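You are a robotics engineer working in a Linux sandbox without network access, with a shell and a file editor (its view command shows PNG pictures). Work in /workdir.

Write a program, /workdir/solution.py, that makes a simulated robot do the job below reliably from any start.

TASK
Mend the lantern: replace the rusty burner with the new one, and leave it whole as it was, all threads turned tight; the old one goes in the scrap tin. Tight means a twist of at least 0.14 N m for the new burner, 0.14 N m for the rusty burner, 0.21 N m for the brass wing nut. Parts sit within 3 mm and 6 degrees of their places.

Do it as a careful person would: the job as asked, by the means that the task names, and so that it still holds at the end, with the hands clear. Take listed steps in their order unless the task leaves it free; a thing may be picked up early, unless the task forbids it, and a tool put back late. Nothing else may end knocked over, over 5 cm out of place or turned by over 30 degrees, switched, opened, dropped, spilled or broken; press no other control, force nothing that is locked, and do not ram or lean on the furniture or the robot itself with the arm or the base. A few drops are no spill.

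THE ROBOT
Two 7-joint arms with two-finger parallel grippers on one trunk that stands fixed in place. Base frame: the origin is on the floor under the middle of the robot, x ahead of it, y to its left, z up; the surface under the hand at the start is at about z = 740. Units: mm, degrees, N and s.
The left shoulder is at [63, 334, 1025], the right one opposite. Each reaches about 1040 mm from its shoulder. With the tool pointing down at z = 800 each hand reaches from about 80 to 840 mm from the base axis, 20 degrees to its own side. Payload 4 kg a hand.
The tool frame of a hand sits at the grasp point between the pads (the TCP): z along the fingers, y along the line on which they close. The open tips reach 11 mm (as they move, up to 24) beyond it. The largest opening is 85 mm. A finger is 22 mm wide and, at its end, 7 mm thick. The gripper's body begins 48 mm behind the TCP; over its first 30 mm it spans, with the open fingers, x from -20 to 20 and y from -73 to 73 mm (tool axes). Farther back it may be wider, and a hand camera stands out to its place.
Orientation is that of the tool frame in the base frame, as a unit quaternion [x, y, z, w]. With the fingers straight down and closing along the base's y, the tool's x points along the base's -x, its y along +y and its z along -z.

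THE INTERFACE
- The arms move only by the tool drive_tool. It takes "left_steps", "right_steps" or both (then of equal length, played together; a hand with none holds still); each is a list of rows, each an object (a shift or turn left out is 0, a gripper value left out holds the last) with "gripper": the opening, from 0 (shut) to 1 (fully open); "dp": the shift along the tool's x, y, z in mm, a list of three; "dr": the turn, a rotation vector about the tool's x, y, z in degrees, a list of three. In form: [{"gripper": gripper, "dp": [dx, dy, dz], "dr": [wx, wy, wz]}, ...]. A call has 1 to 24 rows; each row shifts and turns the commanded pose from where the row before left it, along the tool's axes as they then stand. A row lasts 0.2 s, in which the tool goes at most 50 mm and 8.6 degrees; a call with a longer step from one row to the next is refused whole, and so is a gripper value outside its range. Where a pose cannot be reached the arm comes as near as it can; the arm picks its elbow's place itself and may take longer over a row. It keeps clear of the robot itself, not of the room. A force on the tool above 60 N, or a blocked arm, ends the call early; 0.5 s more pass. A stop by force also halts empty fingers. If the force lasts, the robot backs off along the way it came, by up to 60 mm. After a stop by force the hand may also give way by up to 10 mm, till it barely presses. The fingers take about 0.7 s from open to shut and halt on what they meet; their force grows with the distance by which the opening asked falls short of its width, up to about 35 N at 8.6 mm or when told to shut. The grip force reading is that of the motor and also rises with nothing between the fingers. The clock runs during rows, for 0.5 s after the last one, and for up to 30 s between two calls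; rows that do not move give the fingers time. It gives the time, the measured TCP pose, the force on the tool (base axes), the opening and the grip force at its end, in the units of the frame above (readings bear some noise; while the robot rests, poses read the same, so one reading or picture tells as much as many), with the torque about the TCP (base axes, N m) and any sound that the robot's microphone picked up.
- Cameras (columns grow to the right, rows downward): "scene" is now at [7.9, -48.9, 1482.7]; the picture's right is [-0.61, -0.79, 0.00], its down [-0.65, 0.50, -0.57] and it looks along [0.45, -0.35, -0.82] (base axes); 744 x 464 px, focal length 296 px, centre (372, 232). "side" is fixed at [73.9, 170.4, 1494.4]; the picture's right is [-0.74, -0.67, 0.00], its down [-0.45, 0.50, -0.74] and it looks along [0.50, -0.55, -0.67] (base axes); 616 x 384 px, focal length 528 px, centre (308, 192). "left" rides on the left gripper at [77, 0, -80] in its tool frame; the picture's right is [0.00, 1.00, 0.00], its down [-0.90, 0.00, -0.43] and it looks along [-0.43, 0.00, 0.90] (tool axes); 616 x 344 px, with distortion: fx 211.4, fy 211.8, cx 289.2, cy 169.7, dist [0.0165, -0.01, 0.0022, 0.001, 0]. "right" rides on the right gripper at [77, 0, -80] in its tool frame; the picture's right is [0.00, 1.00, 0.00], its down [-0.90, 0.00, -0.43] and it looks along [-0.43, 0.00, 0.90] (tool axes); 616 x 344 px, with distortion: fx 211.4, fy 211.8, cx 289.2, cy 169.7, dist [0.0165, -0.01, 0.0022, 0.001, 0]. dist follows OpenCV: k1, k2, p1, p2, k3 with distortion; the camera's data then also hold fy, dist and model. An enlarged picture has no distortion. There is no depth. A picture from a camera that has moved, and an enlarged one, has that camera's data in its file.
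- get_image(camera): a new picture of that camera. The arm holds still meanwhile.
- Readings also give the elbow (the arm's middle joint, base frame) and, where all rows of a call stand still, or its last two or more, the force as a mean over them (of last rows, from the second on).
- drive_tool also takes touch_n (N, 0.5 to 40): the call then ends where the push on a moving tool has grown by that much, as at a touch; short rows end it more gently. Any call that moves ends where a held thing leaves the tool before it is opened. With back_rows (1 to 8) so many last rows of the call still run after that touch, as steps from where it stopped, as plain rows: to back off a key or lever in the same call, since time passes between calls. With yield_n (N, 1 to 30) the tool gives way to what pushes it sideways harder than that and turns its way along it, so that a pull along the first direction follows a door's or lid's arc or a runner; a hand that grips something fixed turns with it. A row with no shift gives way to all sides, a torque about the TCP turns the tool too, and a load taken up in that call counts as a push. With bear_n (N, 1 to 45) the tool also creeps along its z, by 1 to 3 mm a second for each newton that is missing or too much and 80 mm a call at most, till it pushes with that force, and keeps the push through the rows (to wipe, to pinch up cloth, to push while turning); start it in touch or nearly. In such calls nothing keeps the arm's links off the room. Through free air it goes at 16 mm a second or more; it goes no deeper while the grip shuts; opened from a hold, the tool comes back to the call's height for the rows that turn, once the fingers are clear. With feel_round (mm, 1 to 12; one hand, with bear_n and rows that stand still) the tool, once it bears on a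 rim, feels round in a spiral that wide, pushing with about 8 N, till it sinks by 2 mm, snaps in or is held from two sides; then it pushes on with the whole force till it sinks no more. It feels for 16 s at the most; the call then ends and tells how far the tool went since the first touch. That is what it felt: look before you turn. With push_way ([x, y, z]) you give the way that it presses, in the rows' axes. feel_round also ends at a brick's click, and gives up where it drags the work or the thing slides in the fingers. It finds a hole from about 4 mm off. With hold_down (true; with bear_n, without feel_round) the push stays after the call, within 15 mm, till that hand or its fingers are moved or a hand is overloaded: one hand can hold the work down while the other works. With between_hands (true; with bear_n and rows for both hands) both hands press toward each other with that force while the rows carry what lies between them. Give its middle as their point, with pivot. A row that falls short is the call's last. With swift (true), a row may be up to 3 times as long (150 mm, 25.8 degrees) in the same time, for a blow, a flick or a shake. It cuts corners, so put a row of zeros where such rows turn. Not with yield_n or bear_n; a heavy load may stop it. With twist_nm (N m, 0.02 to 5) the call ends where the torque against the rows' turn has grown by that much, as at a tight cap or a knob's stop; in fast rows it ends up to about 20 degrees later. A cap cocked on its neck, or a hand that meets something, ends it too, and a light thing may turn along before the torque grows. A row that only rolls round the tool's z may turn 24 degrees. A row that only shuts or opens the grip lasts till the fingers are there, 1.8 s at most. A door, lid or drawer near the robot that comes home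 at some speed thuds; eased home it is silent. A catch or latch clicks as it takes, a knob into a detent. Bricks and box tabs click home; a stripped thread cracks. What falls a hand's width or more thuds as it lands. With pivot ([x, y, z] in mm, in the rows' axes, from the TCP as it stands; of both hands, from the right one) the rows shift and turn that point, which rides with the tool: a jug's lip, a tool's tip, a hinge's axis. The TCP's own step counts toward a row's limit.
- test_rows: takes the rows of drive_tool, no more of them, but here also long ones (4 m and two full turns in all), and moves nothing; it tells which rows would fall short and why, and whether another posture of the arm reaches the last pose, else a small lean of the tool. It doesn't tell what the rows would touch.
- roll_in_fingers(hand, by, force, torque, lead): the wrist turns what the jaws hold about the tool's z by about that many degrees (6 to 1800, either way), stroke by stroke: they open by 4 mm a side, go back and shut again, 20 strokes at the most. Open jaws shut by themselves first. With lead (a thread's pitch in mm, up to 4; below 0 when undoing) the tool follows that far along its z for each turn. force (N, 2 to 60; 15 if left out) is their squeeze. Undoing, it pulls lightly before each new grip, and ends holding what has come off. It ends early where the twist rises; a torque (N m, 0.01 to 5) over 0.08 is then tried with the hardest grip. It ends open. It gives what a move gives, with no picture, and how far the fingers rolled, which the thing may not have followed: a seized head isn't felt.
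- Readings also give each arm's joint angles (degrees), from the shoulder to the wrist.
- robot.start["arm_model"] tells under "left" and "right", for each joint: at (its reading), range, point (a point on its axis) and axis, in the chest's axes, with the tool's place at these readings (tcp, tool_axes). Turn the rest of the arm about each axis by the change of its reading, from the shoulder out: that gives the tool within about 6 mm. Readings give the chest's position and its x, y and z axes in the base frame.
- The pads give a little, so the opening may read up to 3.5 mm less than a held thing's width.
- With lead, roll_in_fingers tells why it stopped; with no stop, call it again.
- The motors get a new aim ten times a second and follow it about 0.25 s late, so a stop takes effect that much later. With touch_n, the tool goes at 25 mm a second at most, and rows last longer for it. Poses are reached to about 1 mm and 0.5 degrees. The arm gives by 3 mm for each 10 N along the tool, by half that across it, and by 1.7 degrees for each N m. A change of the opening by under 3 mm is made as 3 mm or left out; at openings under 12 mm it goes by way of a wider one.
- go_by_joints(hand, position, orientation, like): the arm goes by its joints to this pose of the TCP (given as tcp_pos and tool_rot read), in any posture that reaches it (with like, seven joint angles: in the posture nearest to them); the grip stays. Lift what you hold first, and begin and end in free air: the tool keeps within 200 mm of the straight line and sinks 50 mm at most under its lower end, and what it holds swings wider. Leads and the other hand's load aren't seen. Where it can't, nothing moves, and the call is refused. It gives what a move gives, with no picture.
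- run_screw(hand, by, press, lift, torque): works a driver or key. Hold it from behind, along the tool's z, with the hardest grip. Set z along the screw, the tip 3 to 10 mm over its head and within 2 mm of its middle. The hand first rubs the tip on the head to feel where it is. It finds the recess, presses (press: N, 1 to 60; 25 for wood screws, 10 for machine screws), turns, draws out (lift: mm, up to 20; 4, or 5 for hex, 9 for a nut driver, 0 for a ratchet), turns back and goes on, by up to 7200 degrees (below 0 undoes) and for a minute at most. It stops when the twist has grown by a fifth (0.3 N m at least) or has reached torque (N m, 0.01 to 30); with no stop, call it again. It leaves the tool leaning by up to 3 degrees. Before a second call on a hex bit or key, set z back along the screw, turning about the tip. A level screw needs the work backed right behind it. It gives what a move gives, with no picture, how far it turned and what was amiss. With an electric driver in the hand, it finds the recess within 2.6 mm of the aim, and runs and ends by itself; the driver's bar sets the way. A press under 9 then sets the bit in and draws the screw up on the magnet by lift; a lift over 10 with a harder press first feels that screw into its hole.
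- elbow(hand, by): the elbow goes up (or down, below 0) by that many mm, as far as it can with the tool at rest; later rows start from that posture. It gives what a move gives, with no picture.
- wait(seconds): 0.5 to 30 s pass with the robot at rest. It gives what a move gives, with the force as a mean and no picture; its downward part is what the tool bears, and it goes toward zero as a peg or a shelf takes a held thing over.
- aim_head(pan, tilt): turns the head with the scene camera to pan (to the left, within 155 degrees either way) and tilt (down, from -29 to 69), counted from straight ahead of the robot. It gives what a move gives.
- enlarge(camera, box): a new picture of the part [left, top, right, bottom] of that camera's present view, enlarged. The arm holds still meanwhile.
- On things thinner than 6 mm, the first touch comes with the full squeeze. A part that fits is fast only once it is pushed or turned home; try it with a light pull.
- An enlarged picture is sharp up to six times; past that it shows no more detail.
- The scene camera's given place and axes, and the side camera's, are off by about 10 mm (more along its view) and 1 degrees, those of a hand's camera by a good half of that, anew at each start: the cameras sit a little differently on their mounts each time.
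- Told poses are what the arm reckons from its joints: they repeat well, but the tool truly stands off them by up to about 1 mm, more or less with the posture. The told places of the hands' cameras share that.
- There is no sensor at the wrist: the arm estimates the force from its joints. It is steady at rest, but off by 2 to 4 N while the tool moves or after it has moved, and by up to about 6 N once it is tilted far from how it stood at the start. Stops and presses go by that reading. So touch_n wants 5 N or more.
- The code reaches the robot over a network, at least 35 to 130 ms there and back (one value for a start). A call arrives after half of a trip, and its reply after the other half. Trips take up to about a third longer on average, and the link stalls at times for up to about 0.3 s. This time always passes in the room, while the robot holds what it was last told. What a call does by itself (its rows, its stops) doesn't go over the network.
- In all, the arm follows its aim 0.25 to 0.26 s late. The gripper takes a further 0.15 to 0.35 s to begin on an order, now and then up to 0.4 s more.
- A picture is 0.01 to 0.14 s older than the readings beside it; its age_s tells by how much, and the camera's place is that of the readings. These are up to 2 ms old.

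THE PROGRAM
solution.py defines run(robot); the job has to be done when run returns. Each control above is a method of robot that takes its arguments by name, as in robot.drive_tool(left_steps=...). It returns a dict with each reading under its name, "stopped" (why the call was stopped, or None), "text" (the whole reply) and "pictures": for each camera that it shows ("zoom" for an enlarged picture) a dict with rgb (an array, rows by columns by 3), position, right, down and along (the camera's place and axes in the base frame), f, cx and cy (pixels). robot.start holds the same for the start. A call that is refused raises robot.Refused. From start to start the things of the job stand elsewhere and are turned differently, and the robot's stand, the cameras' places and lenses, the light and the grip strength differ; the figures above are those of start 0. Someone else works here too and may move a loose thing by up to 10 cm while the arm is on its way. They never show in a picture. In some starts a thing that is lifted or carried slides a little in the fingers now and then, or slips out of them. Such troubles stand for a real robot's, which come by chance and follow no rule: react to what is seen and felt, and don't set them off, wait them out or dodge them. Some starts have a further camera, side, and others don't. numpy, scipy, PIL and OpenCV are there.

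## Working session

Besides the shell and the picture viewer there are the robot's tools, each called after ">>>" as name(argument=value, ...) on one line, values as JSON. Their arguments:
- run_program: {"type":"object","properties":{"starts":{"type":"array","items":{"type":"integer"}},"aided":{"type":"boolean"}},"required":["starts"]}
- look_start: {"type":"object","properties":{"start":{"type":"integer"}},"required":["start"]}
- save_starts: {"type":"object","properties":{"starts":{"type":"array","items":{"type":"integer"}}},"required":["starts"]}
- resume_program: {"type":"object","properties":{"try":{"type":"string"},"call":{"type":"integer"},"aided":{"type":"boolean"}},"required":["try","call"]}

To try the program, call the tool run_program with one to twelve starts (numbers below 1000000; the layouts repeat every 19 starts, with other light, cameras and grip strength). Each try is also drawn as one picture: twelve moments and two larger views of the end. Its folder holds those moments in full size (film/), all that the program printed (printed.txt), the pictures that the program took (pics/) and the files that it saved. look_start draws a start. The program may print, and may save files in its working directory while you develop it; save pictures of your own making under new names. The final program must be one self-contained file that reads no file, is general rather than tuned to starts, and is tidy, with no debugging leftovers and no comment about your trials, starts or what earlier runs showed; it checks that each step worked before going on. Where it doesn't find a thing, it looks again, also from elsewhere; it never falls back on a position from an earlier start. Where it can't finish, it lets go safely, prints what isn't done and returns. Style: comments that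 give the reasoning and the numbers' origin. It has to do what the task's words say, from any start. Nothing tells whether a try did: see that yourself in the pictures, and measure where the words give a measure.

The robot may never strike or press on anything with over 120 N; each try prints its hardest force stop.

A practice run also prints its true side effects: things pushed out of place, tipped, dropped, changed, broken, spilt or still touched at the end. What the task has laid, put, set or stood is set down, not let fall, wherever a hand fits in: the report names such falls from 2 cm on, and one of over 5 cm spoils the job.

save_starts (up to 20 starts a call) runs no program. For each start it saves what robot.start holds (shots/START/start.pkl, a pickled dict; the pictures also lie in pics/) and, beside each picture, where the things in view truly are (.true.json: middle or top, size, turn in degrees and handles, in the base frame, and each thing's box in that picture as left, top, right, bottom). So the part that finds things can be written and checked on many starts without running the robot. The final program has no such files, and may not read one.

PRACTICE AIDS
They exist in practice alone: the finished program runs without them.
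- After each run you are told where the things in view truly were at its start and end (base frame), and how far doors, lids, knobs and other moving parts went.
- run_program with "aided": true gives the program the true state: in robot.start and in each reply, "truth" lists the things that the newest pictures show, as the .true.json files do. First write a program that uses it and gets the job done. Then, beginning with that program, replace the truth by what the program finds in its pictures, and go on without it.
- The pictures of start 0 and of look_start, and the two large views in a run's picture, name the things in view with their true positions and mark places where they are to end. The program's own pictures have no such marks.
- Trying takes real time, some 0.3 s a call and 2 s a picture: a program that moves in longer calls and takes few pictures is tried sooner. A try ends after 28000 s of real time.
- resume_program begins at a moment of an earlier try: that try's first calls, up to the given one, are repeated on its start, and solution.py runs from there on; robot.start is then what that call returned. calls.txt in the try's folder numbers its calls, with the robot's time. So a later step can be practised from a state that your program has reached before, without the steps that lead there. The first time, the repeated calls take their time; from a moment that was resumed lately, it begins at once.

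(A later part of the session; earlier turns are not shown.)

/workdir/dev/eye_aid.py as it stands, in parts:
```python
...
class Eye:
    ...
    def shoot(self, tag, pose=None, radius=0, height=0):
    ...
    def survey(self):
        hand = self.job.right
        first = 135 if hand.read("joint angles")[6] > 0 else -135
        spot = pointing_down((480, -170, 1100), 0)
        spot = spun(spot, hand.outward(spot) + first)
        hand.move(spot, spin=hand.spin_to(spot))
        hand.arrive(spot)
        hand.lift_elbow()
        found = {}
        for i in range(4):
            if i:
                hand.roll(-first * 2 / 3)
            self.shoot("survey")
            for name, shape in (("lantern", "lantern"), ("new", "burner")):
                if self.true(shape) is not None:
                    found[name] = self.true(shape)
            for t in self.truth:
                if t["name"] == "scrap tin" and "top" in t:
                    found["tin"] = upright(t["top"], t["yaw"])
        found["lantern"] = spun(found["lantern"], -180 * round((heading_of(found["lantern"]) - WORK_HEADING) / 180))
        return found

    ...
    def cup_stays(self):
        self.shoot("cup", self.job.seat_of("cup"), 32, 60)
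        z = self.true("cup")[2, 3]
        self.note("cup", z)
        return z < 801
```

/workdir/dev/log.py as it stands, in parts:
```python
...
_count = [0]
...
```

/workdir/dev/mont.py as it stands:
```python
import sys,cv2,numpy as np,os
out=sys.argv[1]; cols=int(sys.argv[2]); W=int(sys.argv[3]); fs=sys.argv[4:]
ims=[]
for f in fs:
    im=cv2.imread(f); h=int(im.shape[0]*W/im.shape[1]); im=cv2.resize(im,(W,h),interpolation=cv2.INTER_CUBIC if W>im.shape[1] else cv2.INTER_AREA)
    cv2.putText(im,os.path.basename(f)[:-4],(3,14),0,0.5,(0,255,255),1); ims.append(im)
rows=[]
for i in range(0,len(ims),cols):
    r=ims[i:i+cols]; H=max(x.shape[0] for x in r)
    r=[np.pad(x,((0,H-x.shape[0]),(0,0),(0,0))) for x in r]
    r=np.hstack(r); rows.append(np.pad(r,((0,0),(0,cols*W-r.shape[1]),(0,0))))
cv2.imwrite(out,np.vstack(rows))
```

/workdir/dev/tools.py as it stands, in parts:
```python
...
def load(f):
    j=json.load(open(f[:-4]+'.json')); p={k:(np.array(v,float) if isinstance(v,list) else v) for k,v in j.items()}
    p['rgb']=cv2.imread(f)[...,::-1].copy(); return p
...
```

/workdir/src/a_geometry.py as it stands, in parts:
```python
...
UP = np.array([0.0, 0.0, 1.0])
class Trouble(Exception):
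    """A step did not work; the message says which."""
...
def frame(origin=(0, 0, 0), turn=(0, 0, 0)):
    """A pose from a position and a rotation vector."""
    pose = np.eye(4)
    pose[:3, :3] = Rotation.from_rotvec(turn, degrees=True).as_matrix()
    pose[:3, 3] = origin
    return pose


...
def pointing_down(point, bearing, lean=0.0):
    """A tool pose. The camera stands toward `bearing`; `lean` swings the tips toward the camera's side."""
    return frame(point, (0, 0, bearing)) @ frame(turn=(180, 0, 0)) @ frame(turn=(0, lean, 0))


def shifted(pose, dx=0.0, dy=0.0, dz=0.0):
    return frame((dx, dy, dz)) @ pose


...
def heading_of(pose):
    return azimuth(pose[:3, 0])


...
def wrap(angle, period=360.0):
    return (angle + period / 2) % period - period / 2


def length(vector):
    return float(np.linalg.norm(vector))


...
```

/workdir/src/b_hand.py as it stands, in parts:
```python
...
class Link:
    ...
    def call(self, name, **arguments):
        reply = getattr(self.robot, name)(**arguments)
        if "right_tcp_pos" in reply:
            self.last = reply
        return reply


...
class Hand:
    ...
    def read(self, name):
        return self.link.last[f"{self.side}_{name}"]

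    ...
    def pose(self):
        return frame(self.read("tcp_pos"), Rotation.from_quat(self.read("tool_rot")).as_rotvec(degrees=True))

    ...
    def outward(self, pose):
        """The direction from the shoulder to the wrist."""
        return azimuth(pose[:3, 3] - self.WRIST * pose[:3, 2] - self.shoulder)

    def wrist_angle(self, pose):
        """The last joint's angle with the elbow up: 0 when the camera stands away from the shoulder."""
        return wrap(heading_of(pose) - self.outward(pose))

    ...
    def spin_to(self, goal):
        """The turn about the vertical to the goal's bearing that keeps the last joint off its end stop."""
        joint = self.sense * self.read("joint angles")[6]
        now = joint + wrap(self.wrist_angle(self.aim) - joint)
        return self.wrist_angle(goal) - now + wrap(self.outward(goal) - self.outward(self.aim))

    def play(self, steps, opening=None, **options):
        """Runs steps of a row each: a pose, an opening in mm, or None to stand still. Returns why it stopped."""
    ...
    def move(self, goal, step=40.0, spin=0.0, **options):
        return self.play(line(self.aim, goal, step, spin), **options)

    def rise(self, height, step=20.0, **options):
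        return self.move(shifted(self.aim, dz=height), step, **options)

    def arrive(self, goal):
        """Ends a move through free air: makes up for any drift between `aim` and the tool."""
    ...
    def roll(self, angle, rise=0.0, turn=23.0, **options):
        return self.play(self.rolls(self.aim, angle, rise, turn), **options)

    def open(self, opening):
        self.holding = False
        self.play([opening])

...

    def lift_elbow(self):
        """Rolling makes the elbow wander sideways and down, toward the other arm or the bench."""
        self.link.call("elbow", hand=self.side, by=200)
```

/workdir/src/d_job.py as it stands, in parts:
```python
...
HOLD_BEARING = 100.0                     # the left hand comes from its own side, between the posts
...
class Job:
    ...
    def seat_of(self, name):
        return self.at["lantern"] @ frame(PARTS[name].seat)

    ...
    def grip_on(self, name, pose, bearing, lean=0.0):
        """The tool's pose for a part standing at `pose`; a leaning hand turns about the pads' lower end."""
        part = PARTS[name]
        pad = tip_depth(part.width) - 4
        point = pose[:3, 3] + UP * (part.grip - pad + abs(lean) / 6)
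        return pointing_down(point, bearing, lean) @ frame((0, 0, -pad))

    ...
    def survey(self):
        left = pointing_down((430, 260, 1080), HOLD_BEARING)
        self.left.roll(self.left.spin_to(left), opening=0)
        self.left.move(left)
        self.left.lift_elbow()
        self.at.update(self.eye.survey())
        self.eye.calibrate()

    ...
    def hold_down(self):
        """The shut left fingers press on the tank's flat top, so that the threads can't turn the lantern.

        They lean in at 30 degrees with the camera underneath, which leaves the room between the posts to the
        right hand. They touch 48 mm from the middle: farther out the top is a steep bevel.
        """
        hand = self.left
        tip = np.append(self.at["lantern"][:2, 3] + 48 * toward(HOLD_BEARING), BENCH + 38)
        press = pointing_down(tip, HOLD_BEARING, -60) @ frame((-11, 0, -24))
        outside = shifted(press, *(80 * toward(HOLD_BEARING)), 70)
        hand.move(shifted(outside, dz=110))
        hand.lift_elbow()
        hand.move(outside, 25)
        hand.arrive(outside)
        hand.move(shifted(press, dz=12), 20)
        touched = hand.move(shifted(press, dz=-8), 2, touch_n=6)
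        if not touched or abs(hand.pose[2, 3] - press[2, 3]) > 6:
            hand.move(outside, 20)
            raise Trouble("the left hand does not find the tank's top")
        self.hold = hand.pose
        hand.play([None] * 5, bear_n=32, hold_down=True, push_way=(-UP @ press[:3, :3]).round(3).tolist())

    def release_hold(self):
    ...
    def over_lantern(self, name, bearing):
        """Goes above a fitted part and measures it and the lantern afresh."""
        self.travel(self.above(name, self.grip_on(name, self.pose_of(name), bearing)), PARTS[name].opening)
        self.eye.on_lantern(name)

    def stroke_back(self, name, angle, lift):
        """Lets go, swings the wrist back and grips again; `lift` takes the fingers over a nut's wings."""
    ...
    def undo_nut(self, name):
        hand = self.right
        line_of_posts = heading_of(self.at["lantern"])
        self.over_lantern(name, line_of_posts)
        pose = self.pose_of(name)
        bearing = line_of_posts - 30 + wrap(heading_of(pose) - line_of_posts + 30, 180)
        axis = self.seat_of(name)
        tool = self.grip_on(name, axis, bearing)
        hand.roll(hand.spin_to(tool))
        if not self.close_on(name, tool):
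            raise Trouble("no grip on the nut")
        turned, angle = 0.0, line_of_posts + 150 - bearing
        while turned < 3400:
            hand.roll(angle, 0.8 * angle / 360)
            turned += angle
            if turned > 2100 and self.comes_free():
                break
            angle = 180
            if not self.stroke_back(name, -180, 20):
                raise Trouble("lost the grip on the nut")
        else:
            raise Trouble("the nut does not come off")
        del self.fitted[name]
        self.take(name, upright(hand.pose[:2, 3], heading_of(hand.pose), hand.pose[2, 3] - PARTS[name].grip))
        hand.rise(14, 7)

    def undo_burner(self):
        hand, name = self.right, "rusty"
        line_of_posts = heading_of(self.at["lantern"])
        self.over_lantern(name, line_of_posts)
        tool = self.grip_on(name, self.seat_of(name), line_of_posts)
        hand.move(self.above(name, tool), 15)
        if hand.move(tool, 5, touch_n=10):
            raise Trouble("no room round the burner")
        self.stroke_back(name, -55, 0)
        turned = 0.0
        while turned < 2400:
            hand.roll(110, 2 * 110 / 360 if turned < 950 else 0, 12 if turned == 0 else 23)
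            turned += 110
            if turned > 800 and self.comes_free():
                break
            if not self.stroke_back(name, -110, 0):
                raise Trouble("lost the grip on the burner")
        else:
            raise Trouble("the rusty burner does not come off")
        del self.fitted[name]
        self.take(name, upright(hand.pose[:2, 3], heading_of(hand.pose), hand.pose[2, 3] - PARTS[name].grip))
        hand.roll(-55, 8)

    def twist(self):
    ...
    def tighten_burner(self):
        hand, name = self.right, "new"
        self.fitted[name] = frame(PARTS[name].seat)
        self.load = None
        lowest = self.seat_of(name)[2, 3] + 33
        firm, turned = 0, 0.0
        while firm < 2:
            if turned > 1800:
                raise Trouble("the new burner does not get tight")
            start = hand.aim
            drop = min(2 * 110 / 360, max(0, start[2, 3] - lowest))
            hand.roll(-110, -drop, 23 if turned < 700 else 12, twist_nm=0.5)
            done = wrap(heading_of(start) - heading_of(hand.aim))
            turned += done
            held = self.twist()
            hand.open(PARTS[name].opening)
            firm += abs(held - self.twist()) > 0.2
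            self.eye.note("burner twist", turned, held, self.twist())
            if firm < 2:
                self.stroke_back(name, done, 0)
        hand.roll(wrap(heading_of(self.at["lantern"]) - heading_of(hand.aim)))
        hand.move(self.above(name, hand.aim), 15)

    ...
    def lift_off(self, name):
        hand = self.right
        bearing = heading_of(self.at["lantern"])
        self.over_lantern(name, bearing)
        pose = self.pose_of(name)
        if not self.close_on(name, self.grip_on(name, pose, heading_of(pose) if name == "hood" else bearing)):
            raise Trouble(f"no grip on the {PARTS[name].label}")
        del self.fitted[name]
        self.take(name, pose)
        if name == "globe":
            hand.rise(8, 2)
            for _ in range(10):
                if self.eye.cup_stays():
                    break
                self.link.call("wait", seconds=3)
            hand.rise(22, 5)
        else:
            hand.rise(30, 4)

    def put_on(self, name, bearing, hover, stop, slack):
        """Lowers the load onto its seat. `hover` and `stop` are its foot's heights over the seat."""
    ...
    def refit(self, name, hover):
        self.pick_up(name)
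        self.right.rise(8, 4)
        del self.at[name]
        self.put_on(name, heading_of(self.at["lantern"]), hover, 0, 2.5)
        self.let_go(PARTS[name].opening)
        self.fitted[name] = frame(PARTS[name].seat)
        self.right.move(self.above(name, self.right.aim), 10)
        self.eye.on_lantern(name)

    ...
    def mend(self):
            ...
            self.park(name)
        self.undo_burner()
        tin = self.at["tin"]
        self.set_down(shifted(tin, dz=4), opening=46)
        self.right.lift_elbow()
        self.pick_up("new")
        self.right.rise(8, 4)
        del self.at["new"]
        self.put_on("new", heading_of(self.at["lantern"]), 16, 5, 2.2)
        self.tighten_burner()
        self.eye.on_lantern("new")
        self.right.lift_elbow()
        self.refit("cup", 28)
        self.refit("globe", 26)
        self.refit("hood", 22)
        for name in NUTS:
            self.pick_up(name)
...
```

View /workdir/runs/031_start6/film.png

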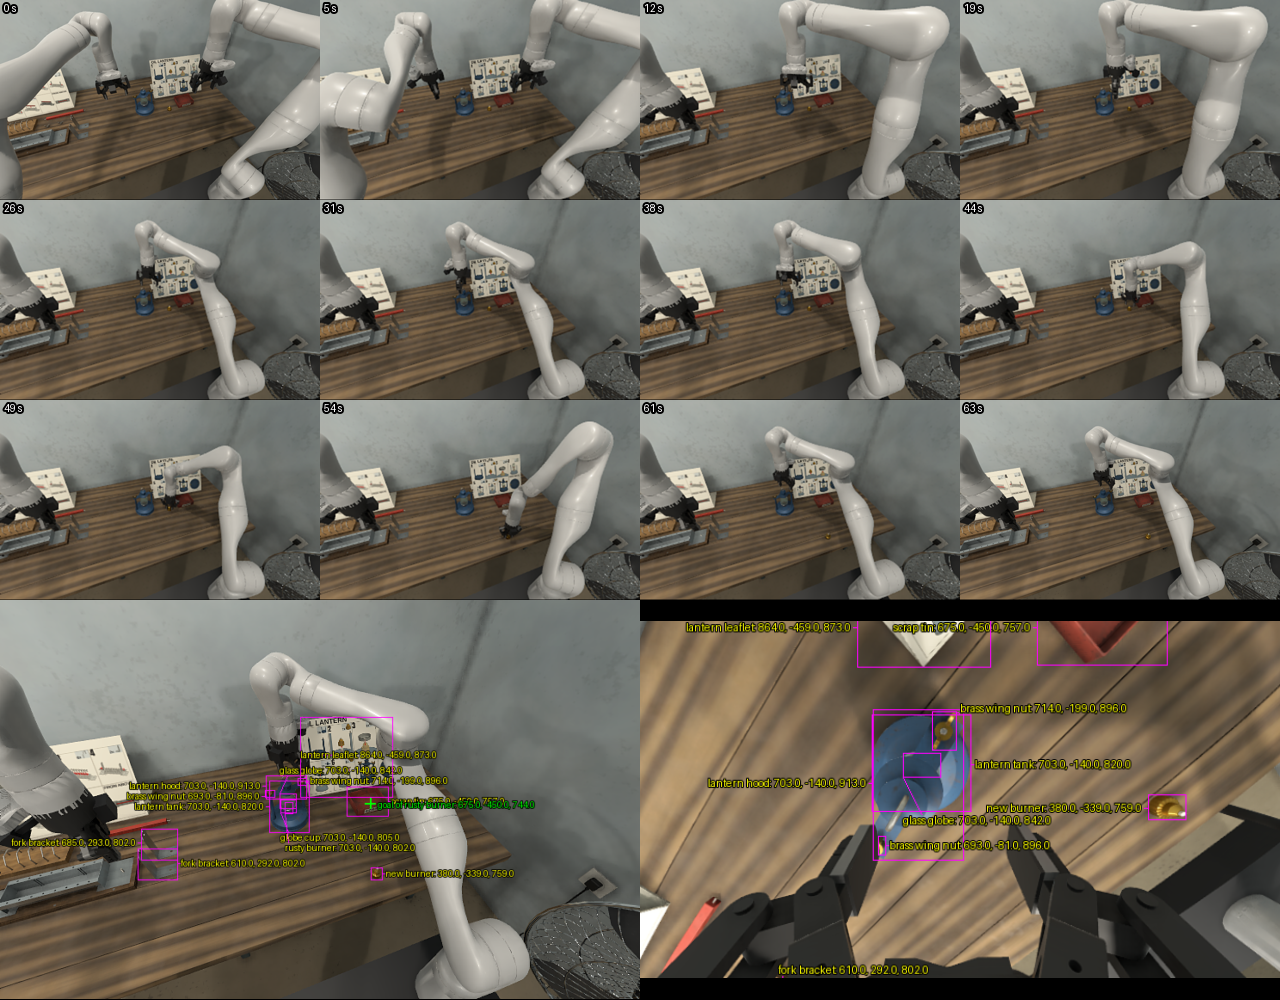

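```bash
cd /workdir && cat > dev/mk.py <<'E'
"""mk.py aid|real|final [try call codefile]"""
import sys,pickle,base64
mode=sys.argv[1]
R=lambda f:open('/workdir/'+f).read()
import glob
eye=R('dev/eye_aid.py') if mode=='aid' else ''.join(open(f).read() for f in sorted(glob.glob('/workdir/src/c_*.py')))
head=R('src/0_head.py') if glob.glob('/workdir/src/0_head.py') else ''
s=head+R('src/a_geometry.py')+R('src/b_hand.py')+eye+R('src/d_job.py')
if len(sys.argv)>2:
    shots=[d for d in pickle.load(open('/workdir/'+sys.argv[2]+'/shots.pkl','rb')) if d['call']<=int(sys.argv[3])]
    d=shots[-1]; st={k:d.get(k) for k in ('at','fitted','load','in_hand','hold','mount','more')}
    s+='''

import pickle, base64
def run(robot):
    st = pickle.loads(base64.b64decode(%r))
    self = Job(robot)
    self.at, self.fitted, self.load, self.in_hand, self.hold = st['at'], st['fitted'], st['load'], st['in_hand'], st['hold']
    if st['mount'] is not None: self.eye.mount = st['mount']
    for k, v in (st['more'] or {}).items(): setattr(self.eye if k.startswith('eye.') else self, k.split('.')[-1], v)
    self.right.holding = self.load is not None
    _count[0] = %d
    hand = self.right
''' % (base64.b64encode(pickle.dumps(st)).decode(),int(sys.argv[3]))+''.join('    '+l+'\n' for l in open(sys.argv[4]).read().split('\n'))
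if mode!='final': s+=R('dev/log.py')
open('/workdir/solution.py','w').write(s)
compile(s,'solution.py','exec')
E
grep -n "lift_off/close_on/shut" runs/031_start10/log.txt | cut -c1-120; grep -n "^15[5-9]" runs/031_start10/calls.txt
cat > /tmp/c.py <<'E'
self.eye.shoot('x', self.seat_of('cup'), 32, 60)
def z(tag): print(tag, [(t['name'][-5:],t['centre'],t['yaw'],t['tilt']) for t in self.link.last['truth'] if t['name'] in ('globe cup','glass globe')], hand.read('wrist_force'), hand.width)
base=hand.aim
for amp,press in ((3,0),(3,1.5),(4,1.5),(5,1.5),(4,3),(0,1.5)):
    hand.move(shifted(base,dz=-press),1); z('pressed')
    steps=[shifted(base,dz=3)]
    for i,s in enumerate((1,1,0,-1,-1,0)): steps.append(shifted(base,dz=3.5+i*1.1)@frame((0,s*amp,0)))
    hand.play(steps); z('amp %g'%amp)
    self.link.call('wait',seconds=1); z('  then')
    hand.move(base,2)
E
python3 dev/mk.py aid runs/031_start10 158 /tmp/c.py
```

```text
144:144 t343 lift_off/close_on/shut R1 [542.4 -145.9 925.1] b-17 F[0 1 1] Tz0.00 w36.9 J-13,-44 e1371 |hood 542 -146 913
158:158 t366 lift_off/close_on/shut R1 [541.8 -145.4 885.5] b-17 F[3 1 3] Tz-0.08 w43.2 J-18,-48 e1357 |globe 543 -145 8
155:155 361.3 s enlarge
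156:156 362.1 s drive_tool
157:157 363.8 s drive_tool
158:158 365.5 s drive_tool
159:159 366.9 s drive_tool
```

>>> resume_program(try="runs/031_start10", call=158, aided=true)

```text
start 10: the program ran to its end; ended at 402 s after 25 calls; force stops 0; side effects: lantern tank is still touched; lantern globe is still touched; picture: runs/032_start10/film.png
truly, at the start (base frame, mm): lantern tank middle [723.0, -153.0, 820.0], turned -12.0 degrees; globe cup middle [723.0, -153.0, 805.0], turned -12.0 degrees; glass globe middle [723.0, -153.0, 842.0], turned -12.0 degrees; lantern hood middle [723.0, -153.0, 913.0], turned -12.0 degrees; new burner middle [681.0, 55.0, 759.0], turned 151.0 degrees; brass wing nut middle [664.0, -141.0, 896.0], turned -12.0 degrees; brass wing nut middle [782.0, -165.0, 896.0], turned -12.0 degrees; rusty burner middle [723.0, -153.0, 802.0], turned -12.0 degrees; scrap tin top [675.0, -400.0, 744.0], turned -90.0 degrees; scrap tin middle [675.0, -400.0, 757.0], turned -90.0 degrees
truly, at the end (base frame, mm): lantern tank middle [543.0, -146.0, 820.0], turned -17.0 degrees; globe cup middle [543.0, -145.0, 805.0], turned -17.0 degrees; glass globe middle [543.0, -145.0, 842.0], turned -17.0 degrees; lantern hood middle [389.0, -579.0, 777.0], turned -15.0 degrees; new burner middle [380.0, -340.0, 759.0], turned 105.0 degrees; brass wing nut middle [370.0, -110.0, 750.0], turned -67.0 degrees; brass wing nut middle [371.0, -220.0, 750.0], turned -36.0 degrees; rusty burner middle [543.0, -146.0, 802.0], turned -17.0 degrees; scrap tin top [675.0, -400.0, 744.0], turned -90.0 degrees; scrap tin middle [675.0, -400.0, 757.0], turned -90.0 degrees
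pressed [('e cup', [543.0, -145.0, 805.0], -17.0, 0), ('globe', [543.0, -145.0, 842.0], -17.0, 0)] [2.7, 0.8, 3.6] 43.2
amp 3 [('e cup', [543.0, -146.0, 812.0], -17.0, 1), ('globe', [543.0, -145.0, 848.0], -17.0, 1)] [0.9, 2.1, -0.3] 42.0
  then [('e cup', [543.0, -146.0, 812.0], -17.0, 1), ('globe', [543.0, -145.0, 848.0], -17.0, 1)] [0.9, 2.1, -0.2] 42.0
pressed [('e cup', [543.0, -146.0, 805.0], -17.0, 1), ('globe', [543.0, -145.0, 842.0], -17.0, 1)] [0.3, 1.2, 6.4] 42.0
amp 3 [('e cup', [544.0, -145.0, 812.0], -17.0, 1), ('globe', [544.0, -145.0, 848.0], -17.0, 1)] [1.5, 1.1, -1.2] 41.6
  then [('e cup', [543.0, -146.0, 812.0], -17.0, 1), ('globe', [543.0, -146.0, 848.0], -17.0, 1)] [2.0, 1.3, -0.9] 41.6
pressed [('e cup', [544.0, -145.0, 805.0], -17.0, 0), ('globe', [544.0, -145.0, 842.0], -17.0, 0)] [0.1, -0.2, 7.2] 41.6
amp 4 [('e cup', [543.0, -145.0, 811.0], -17.0, 0), ('globe', [543.0, -145.0, 848.0], -17.0, 0)] [0.9, 0.3, -1.5] 41.6
  then [('e cup', [544.0, -145.0, 811.0], -17.0, 0), ('globe', [543.0, -145.0, 848.0], -17.0, 0)] [1.2, 0.4, -1.5] 41.6
pressed [('e cup', [543.0, -145.0, 805.0], -17.0, 0), ('globe', [543.0, -145.0, 842.0], -17.0, 0)] [1.1, 0.0, 7.1] 41.6
amp 5 [('e cup', [543.0, -145.0, 805.0], -17.0, 0), ('globe', [543.0, -145.0, 848.0], -17.0, 0)] [1.6, 1.1, -1.2] 41.6
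  then [('e cup', [543.0, -145.0, 805.0], -17.0, 0), ('globe', [543.0, -145.0, 848.0], -17.0, 0)] [1.6, 1.2, -1.2] 41.6
pressed [('e cup', [543.0, -145.0, 805.0], -17.0, 0), ('globe', [543.0, -145.0, 842.0], -17.0, 0)] [-0.6, -1.2, 10.5] 41.6
amp 4 [('e cup', [543.0, -145.0, 805.0], -17.0, 0), ('globe', [543.0, -145.0, 848.0], -17.0, 0)] [0.9, 1.3, -0.5] 41.6
  then [('e cup', [543.0, -145.0, 805.0], -17.0, 0), ('globe', [543.0, -145.0, 848.0], -17.0, 0)] [0.9, 1.3, -0.4] 41.6
pressed [('e cup', [543.0, -145.0, 805.0], -17.0, 0), ('globe', [543.0, -145.0, 842.0], -17.0, 0)] [0.2, 0.1, 7.0] 41.6
amp 0 [('e cup', [543.0, -145.0, 811.0], -17.0, 0), ('globe', [543.0, -145.0, 848.0], -17.0, 0)] [0.8, 1.7, -1.1] 41.6
  then [('e cup', [543.0, -145.0, 811.0], -17.0, 0), ('globe', [543.0, -145.0, 847.0], -17.0, 0)] [0.8, 1.7, -1.1] 41.6
```

```bash
cd /workdir; python3 dev/mont.py /tmp/m.png 3 616 runs/031_start4/pics/0{06,08,14,17,26}_zoom.png $(ls runs/031_start4/pics/*zoom.png | sed -n '10,31p' | awk 'NR%2==1' | head -13); ls runs/031_start4/pics/*zoom.png | wc -l
```

```text
30[ WARN:0@0.009] global loadsave.cpp:275 findDecoder imread_('runs/031_start4/pics/006_zoom.png'): can't open/read file: check file path/integrity
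Traceback (most recent call last):
  File "/workdir/dev/mont.py", line 5, in <module>
    im=cv2.imread(f); h=int(im.shape[0]*W/im.shape[1]); im=cv2.resize(im,(W,h),interpolation=cv2.INTER_CUBIC if W>im.shape[1] else cv2.INTER_AREA)
                            ^^^^^^^^
AttributeError: 'NoneType' object has no attribute 'shape'
```

View /tmp/m.png

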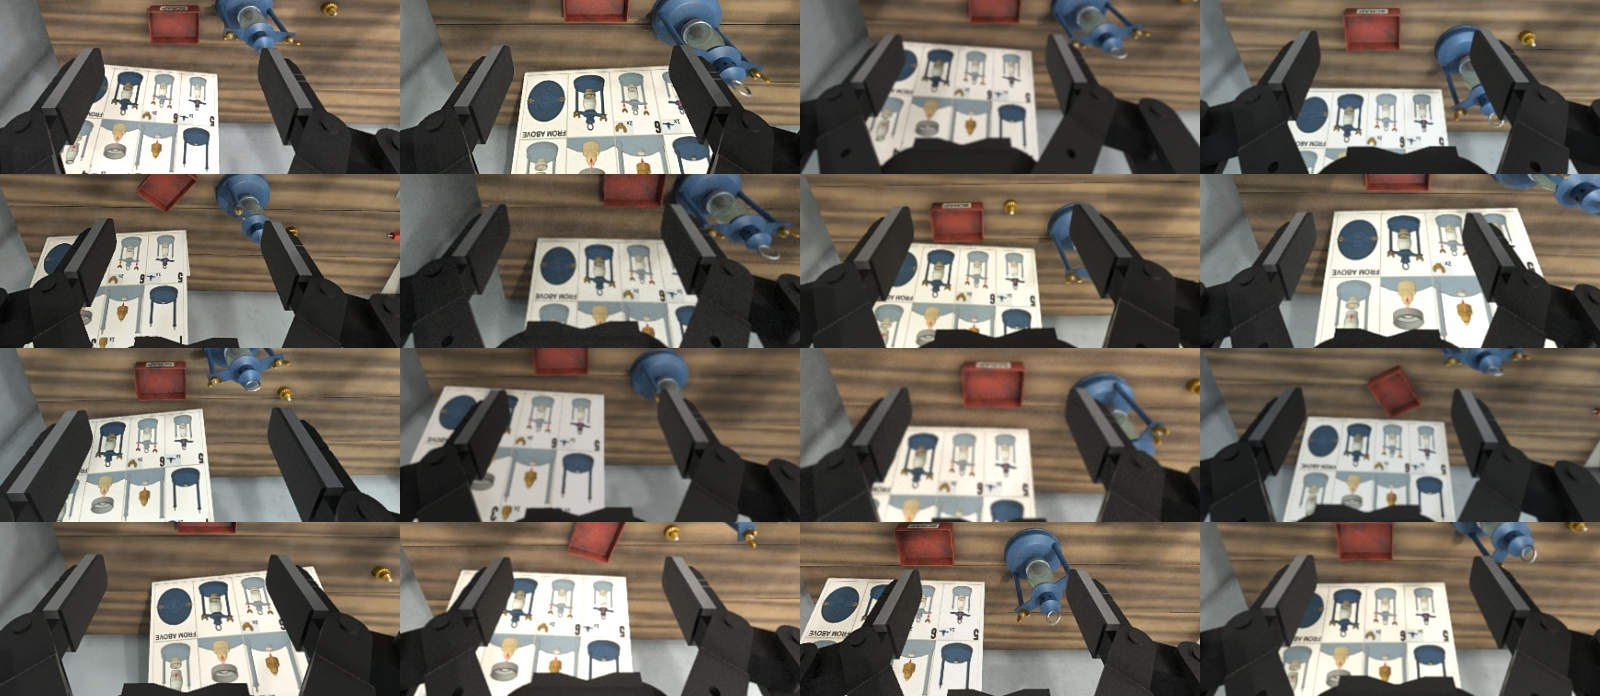

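```bash
cd /workdir && cat > /tmp/c.py <<'E'
self.eye.shoot('x', self.seat_of('cup'), 32, 60)
def z(): 
    t={t['name']:t for t in self.link.last['truth']}
    return '%g/%g t%g w%.1f'%(t['globe cup']['centre'][2],t['glass globe']['centre'][2],t['glass globe']['tilt'],hand.width)
base=hand.aim
def pat(pts): return [shifted(base,dz=c)@frame((a,b,0)) for a,b,c in pts]
P={'y5':[(0,0,3),(0,5,3.5),(0,5,4.6),(0,0,5.7),(0,-5,6.8),(0,-5,7.9),(0,0,9)],
   'y6up':[(0,0,2),(0,6,2),(0,6,4),(0,6,7),(0,6,9),(0,0,9)],
   'y6zig':[(0,0,3),(0,6,3),(0,6,5),(0,-6,5),(0,-6,7),(0,6,7),(0,6,9),(0,0,9)],
   'y8':[(0,0,3),(0,8,3),(0,8,5),(0,8,8),(0,0,9)],
   'x5':[(0,0,3),(5,0,3.5),(5,0,4.6),(0,0,5.7),(-5,0,6.8),(-5,0,7.9),(0,0,9)]}
for k,p in P.items():
    out=[]
    for press in (0,1.5,3,4):
        hand.move(shifted(base,dz=-press),1)
        hand.play(pat(p)); out.append(z())
        hand.move(base,2)
    print(k,out,[t['centre'] for t in self.link.last['truth'] if 'tank' in t['name']])
hand.play(pat([(0,0,3),(0,6,3),(0,6,4)])); print(hand.read('wrist_force'),z(),hand.pose[:3,3]-base[:3,3])
E
python3 dev/mk.py aid runs/031_start10 158 /tmp/c.py;  python3 dev/mont.py /tmp/m.png 3 616 $(ls runs/031_start4/pics/*zoom.png | sed -n '1p;3p;5p;7p;9p;11p;13p;14p;15p;19p;20p;21p;22p;23p;24p;25p;26p;27p;28p;29p;30p')
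```

```text
(no output)
```

>>> resume_program(try="runs/031_start10", call=158, aided=true)

```text
start 10: the program ran to its end; ended at 456 s after 62 calls; force stops 0; side effects: lantern tank is still touched; lantern globe is still touched; picture: runs/033_start10/film.png
truly, at the start (base frame, mm): lantern tank middle [723.0, -153.0, 820.0], turned -12.0 degrees; globe cup middle [723.0, -153.0, 805.0], turned -12.0 degrees; glass globe middle [723.0, -153.0, 842.0], turned -12.0 degrees; lantern hood middle [723.0, -153.0, 913.0], turned -12.0 degrees; new burner middle [681.0, 55.0, 759.0], turned 151.0 degrees; brass wing nut middle [664.0, -141.0, 896.0], turned -12.0 degrees; brass wing nut middle [782.0, -165.0, 896.0], turned -12.0 degrees; rusty burner middle [723.0, -153.0, 802.0], turned -12.0 degrees; scrap tin top [675.0, -400.0, 744.0], turned -90.0 degrees; scrap tin middle [675.0, -400.0, 757.0], turned -90.0 degrees
truly, at the end (base frame, mm): lantern tank middle [543.0, -146.0, 820.0], turned -17.0 degrees; globe cup middle [542.0, -147.0, 806.0], turned -17.0 degrees; glass globe middle [542.0, -148.0, 842.0], turned -17.0 degrees; lantern hood middle [389.0, -579.0, 777.0], turned -15.0 degrees; new burner middle [380.0, -340.0, 759.0], turned 105.0 degrees; brass wing nut middle [370.0, -110.0, 750.0], turned -67.0 degrees; brass wing nut middle [371.0, -220.0, 750.0], turned -36.0 degrees; rusty burner middle [543.0, -146.0, 802.0], turned -17.0 degrees; scrap tin top [675.0, -400.0, 744.0], turned -90.0 degrees; scrap tin middle [675.0, -400.0, 757.0], turned -90.0 degrees
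y5 ['812/848 t0 w41.6', '811/848 t0 w41.6', '805/848 t0 w41.6', '805/848 t0 w41.6'] [[543.0, -146.0, 820.0]]
y6up ['805/847 t0 w41.6', '805/848 t0 w41.6', '805/848 t1 w41.2', '805/847 t1 w41.2'] [[543.0, -146.0, 820.0]]
y6zig ['805/847 t0 w41.2', '805/847 t0 w41.2', '805/847 t0 w41.2', '805/848 t0 w41.2'] [[543.0, -146.0, 820.0]]
y8 ['805/847 t0 w41.2', '805/847 t1 w41.2', '805/847 t1 w41.2', '805/847 t1 w41.2'] [[543.0, -146.0, 820.0]]
x5 ['805/847 t1 w41.2', '805/847 t0 w40.8', '805/847 t0 w40.8', '805/847 t0 w40.8'] [[543.0, -146.0, 820.0]]
[3.2, 4.4, -0.5] 806/842 t1 w40.8 [-1.2 -3.1  3.6]
```

View /tmp/m.png

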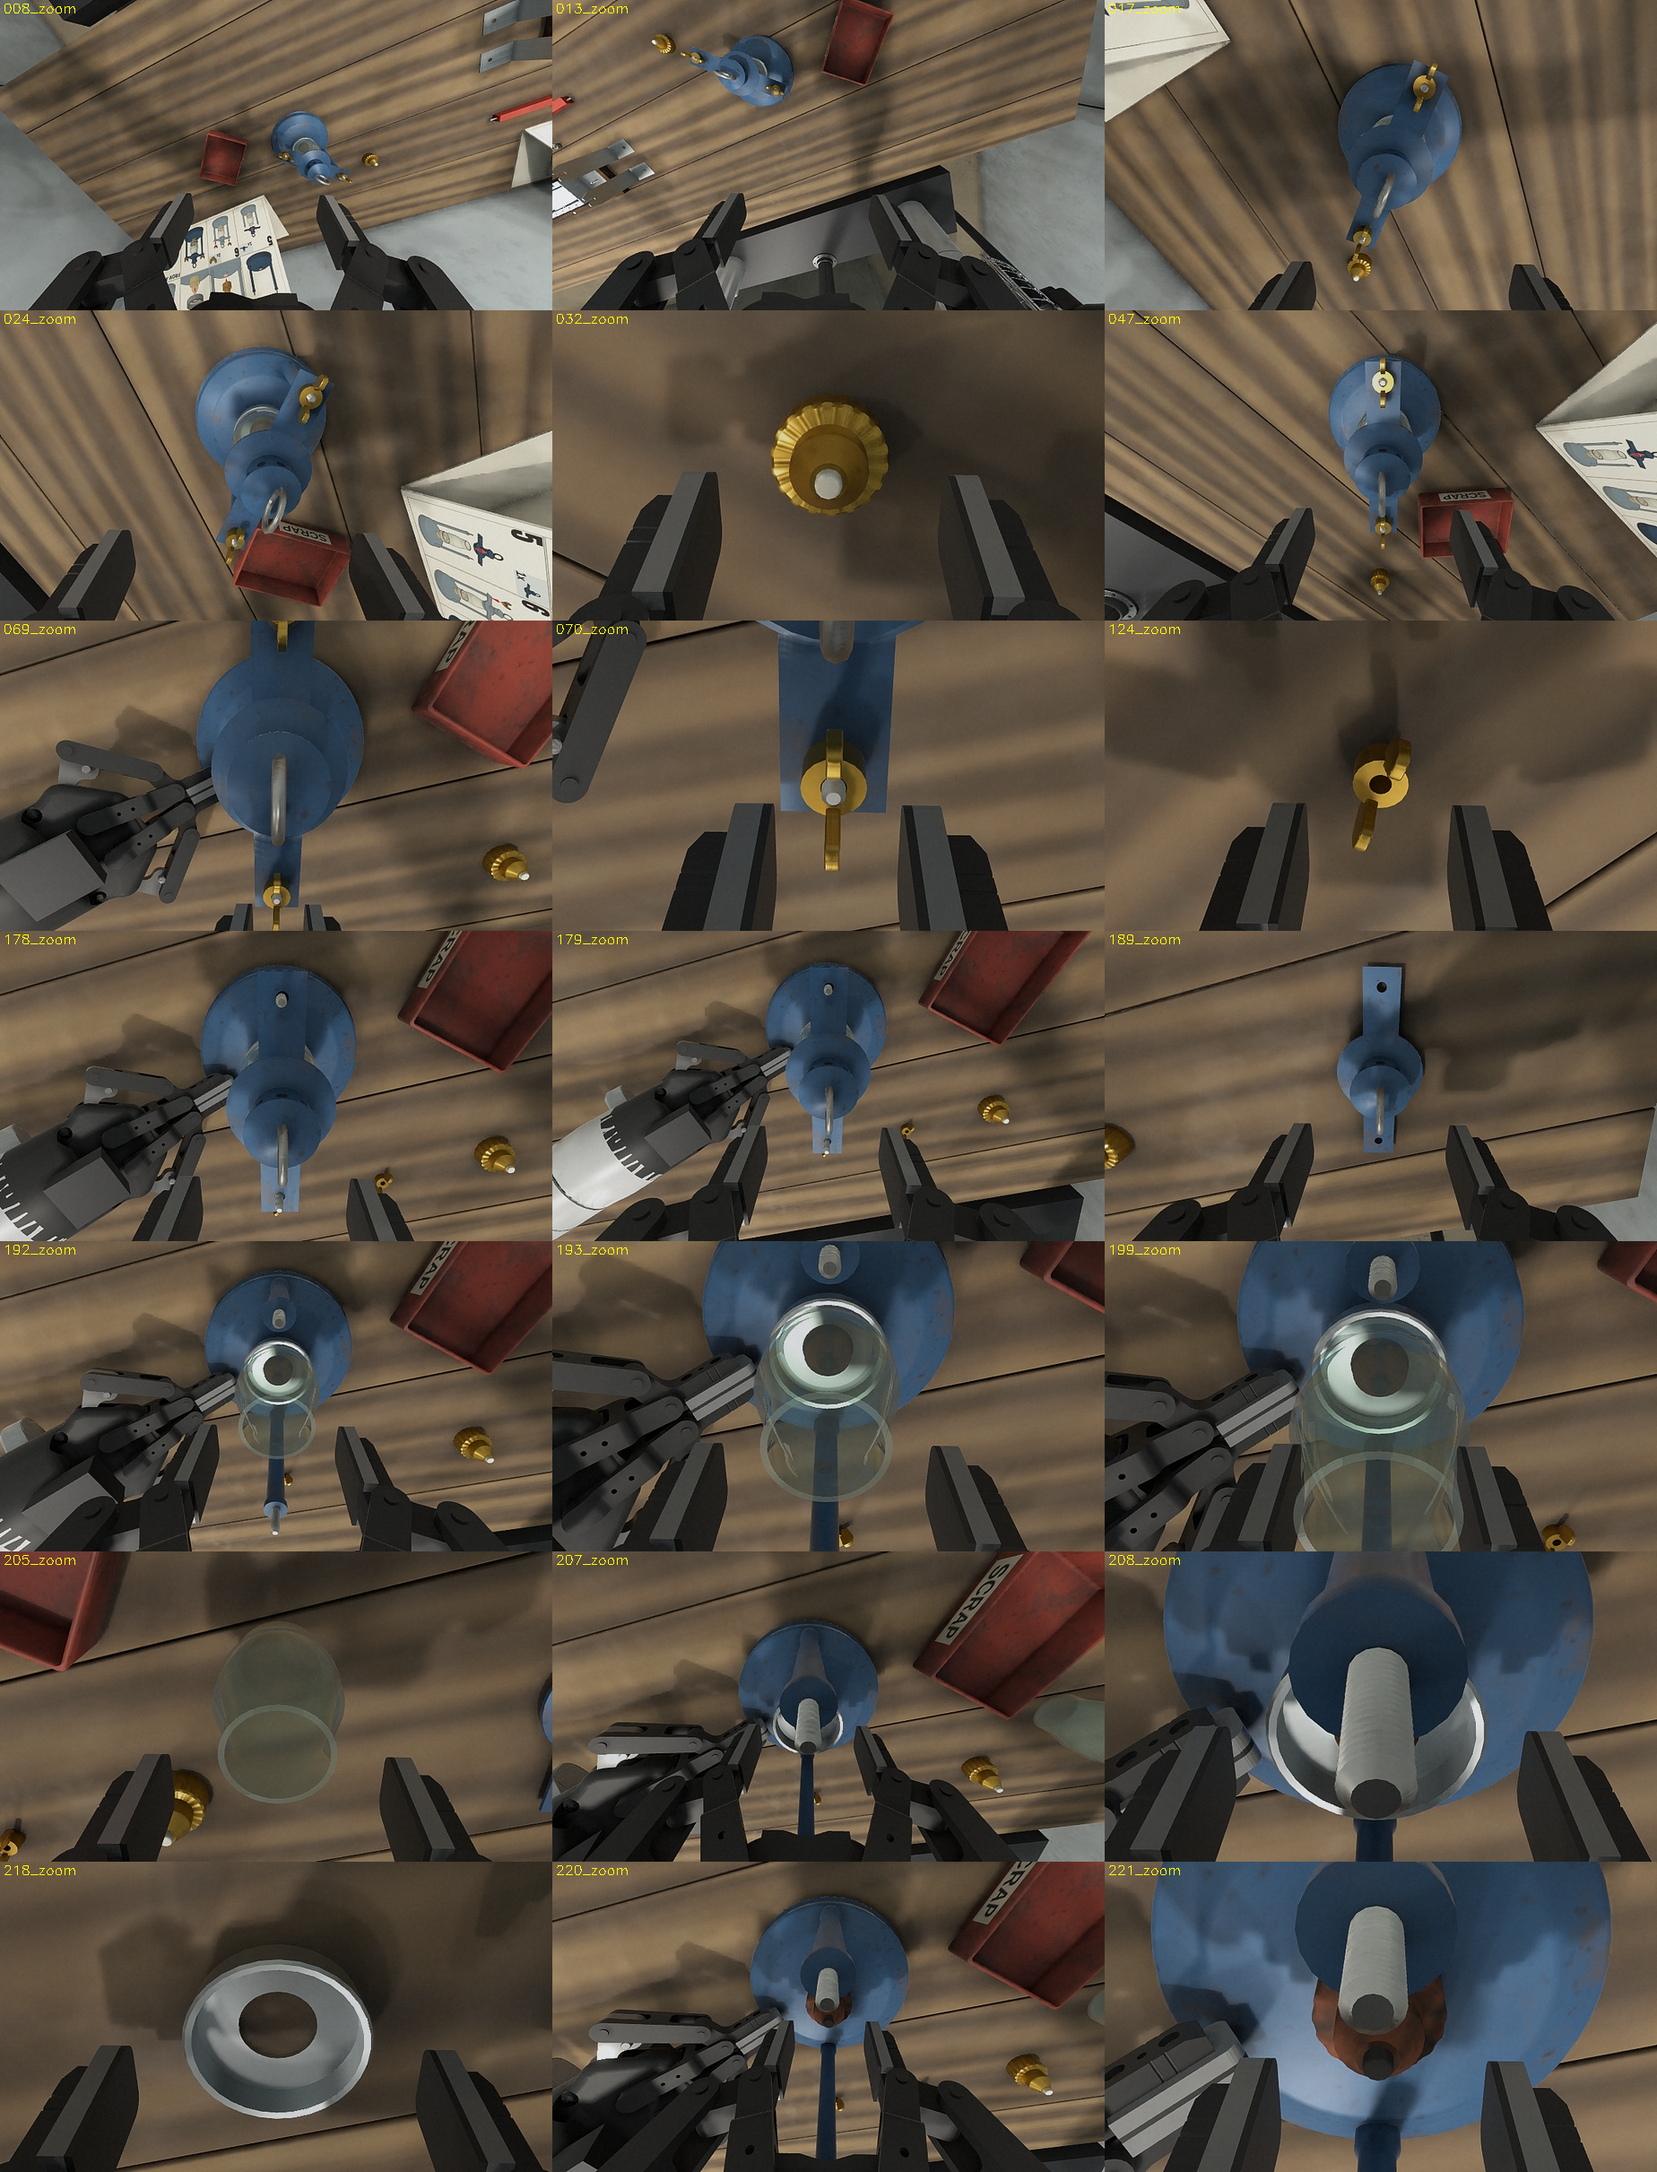

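```bash
cd /workdir && python3 - <<'E'
import re
p='src/b_hand.py'; s=open(p).read()
s=s.replace('''    def lift_elbow(self):''','''    def unfold(self, goal):
        """Goes to a pose in the plain posture, elbow up. From some others the first joint runs into its stop."""
        like = [self.sense * self.outward(goal), 20, 0, 80, 0, 80, self.sense * self.wrist_angle(goal)]
        self.link.call("go_by_joints", hand=self.side, position=goal[:3, 3].tolist(), like=like,
                       orientation=Rotation.from_matrix(goal[:3, :3]).as_quat().tolist())
        self.aim = goal
        self.arrive(goal)

    def lift_elbow(self):''')
open(p,'w').write(s)
p='src/d_job.py'; s=open(p).read()
s=s.replace('''        left = pointing_down((430, 260, 1080), HOLD_BEARING)
        self.left.roll(self.left.spin_to(left), opening=0)
        self.left.move(left)
        self.left.lift_elbow()
''','''        self.left.unfold(pointing_down((430, 260, 1080), HOLD_BEARING))
''')
s=s.replace("hand.move(shifted(outside, dz=110))\n","hand.move(shifted(outside, dz=110), opening=0)\n")
s=s.replace('''        hand.play([None] * 5, bear_n=32, hold_down=True, push_way=(-UP @ press[:3, :3]).round(3).tolist())
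''','''        how = dict(bear_n=32, hold_down=True, push_way=(-UP @ press[:3, :3]).round(3).tolist())
        idle = np.array(hand.read("wrist_force"))
        hand.play([None] * 5, **how)
        for _ in range(2):                # the arm gives unevenly and would shove the tank sideways: ease that off
            drag = (hand.read("wrist_force") - idle)[:2]
            if length(drag) > 4:
                hand.play([shifted(hand.aim, *(0.35 * drag)), None, None], **how)
''')
s=s.replace("        hand.roll(-55, 8)\n","        hand.rise(8, 4)\n        hand.roll(-55)\n")
s=s.replace('''        self.over_lantern(name, line_of_posts)
        tool = self.grip_on(name, self.seat_of(name), line_of_posts)
''','''        self.over_lantern(name, line_of_posts - 35)
        tool = self.grip_on(name, self.seat_of(name), line_of_posts - 35)
''').replace("self.stroke_back(name, -55, 0)","self.stroke_back(name, -20, 0)")
s=s.replace('''        bearing = heading_of(self.at["lantern"])
        self.over_lantern(name, bearing)''','''        bearing = heading_of(self.at["lantern"]) - (0 if name == "hood" else 30)
        self.over_lantern(name, bearing)''')
s=s.replace('''            hand.rise(8, 2)
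            for _ in range(10):
                if self.eye.cup_stays():
                    break
                self.link.call("wait", seconds=3)
            hand.rise(22, 5)''','''            base = hand.aim
            for _ in range(4):
                hand.play([shifted(base, dz=z) @ frame((0, y, 0)) for y, z in
                           ((0, 3), (6, 3), (6, 5), (-6, 5), (-6, 7), (6, 7), (6, 9), (0, 9))])
                if self.eye.cup_stays():
                    break
            else:
                raise Trouble("the cup clings to the globe")
            hand.rise(21, 5)''')
s=s.replace('''self.put_on(name, heading_of(self.at["lantern"]), hover, 0, 2.5)''','''self.put_on(name, heading_of(self.at["lantern"]) - (0 if name == "hood" else 30), hover, 0, 2.5)''')
s=s.replace('''        self.put_on("new", heading_of(self.at["lantern"]), 16, 5, 2.2)''','''        self.put_on("new", heading_of(self.at["lantern"]) + 50, 16, 5, 2.2)''')
s=s.replace('''        hand.roll(wrap(heading_of(self.at["lantern"]) - heading_of(hand.aim)))''','''        hand.roll(wrap(heading_of(self.at["lantern"]) - 35 - heading_of(hand.aim)))''')
s=s.replace("hand.roll(-110, -drop,","hand.roll(-105, -drop,").replace("drop = min(2 * 110 / 360,","drop = min(2 * 105 / 360,")
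open(p,'w').write(s)
p='dev/eye_aid.py'; s=open(p).read()
s=s.replace('''        hand.move(spot, spin=hand.spin_to(spot))
        hand.arrive(spot)
        hand.lift_elbow()
        found = {}''','''        hand.unfold(spot)
        found = {}''')
s=s.replace('''        first = 135 if hand.read("joint angles")[6] > 0 else -135
        for i in range(4):
            spot = pointing_down((*(middle''','''        first = 135 if hand.read("joint angles")[6] > 0 else -135
        hand.lift_elbow()
        for i in range(4):
            spot = pointing_down((*(middle''')
open(p,'w').write(s)
E
python3 dev/mk.py aid
```

```text
(no output)
```

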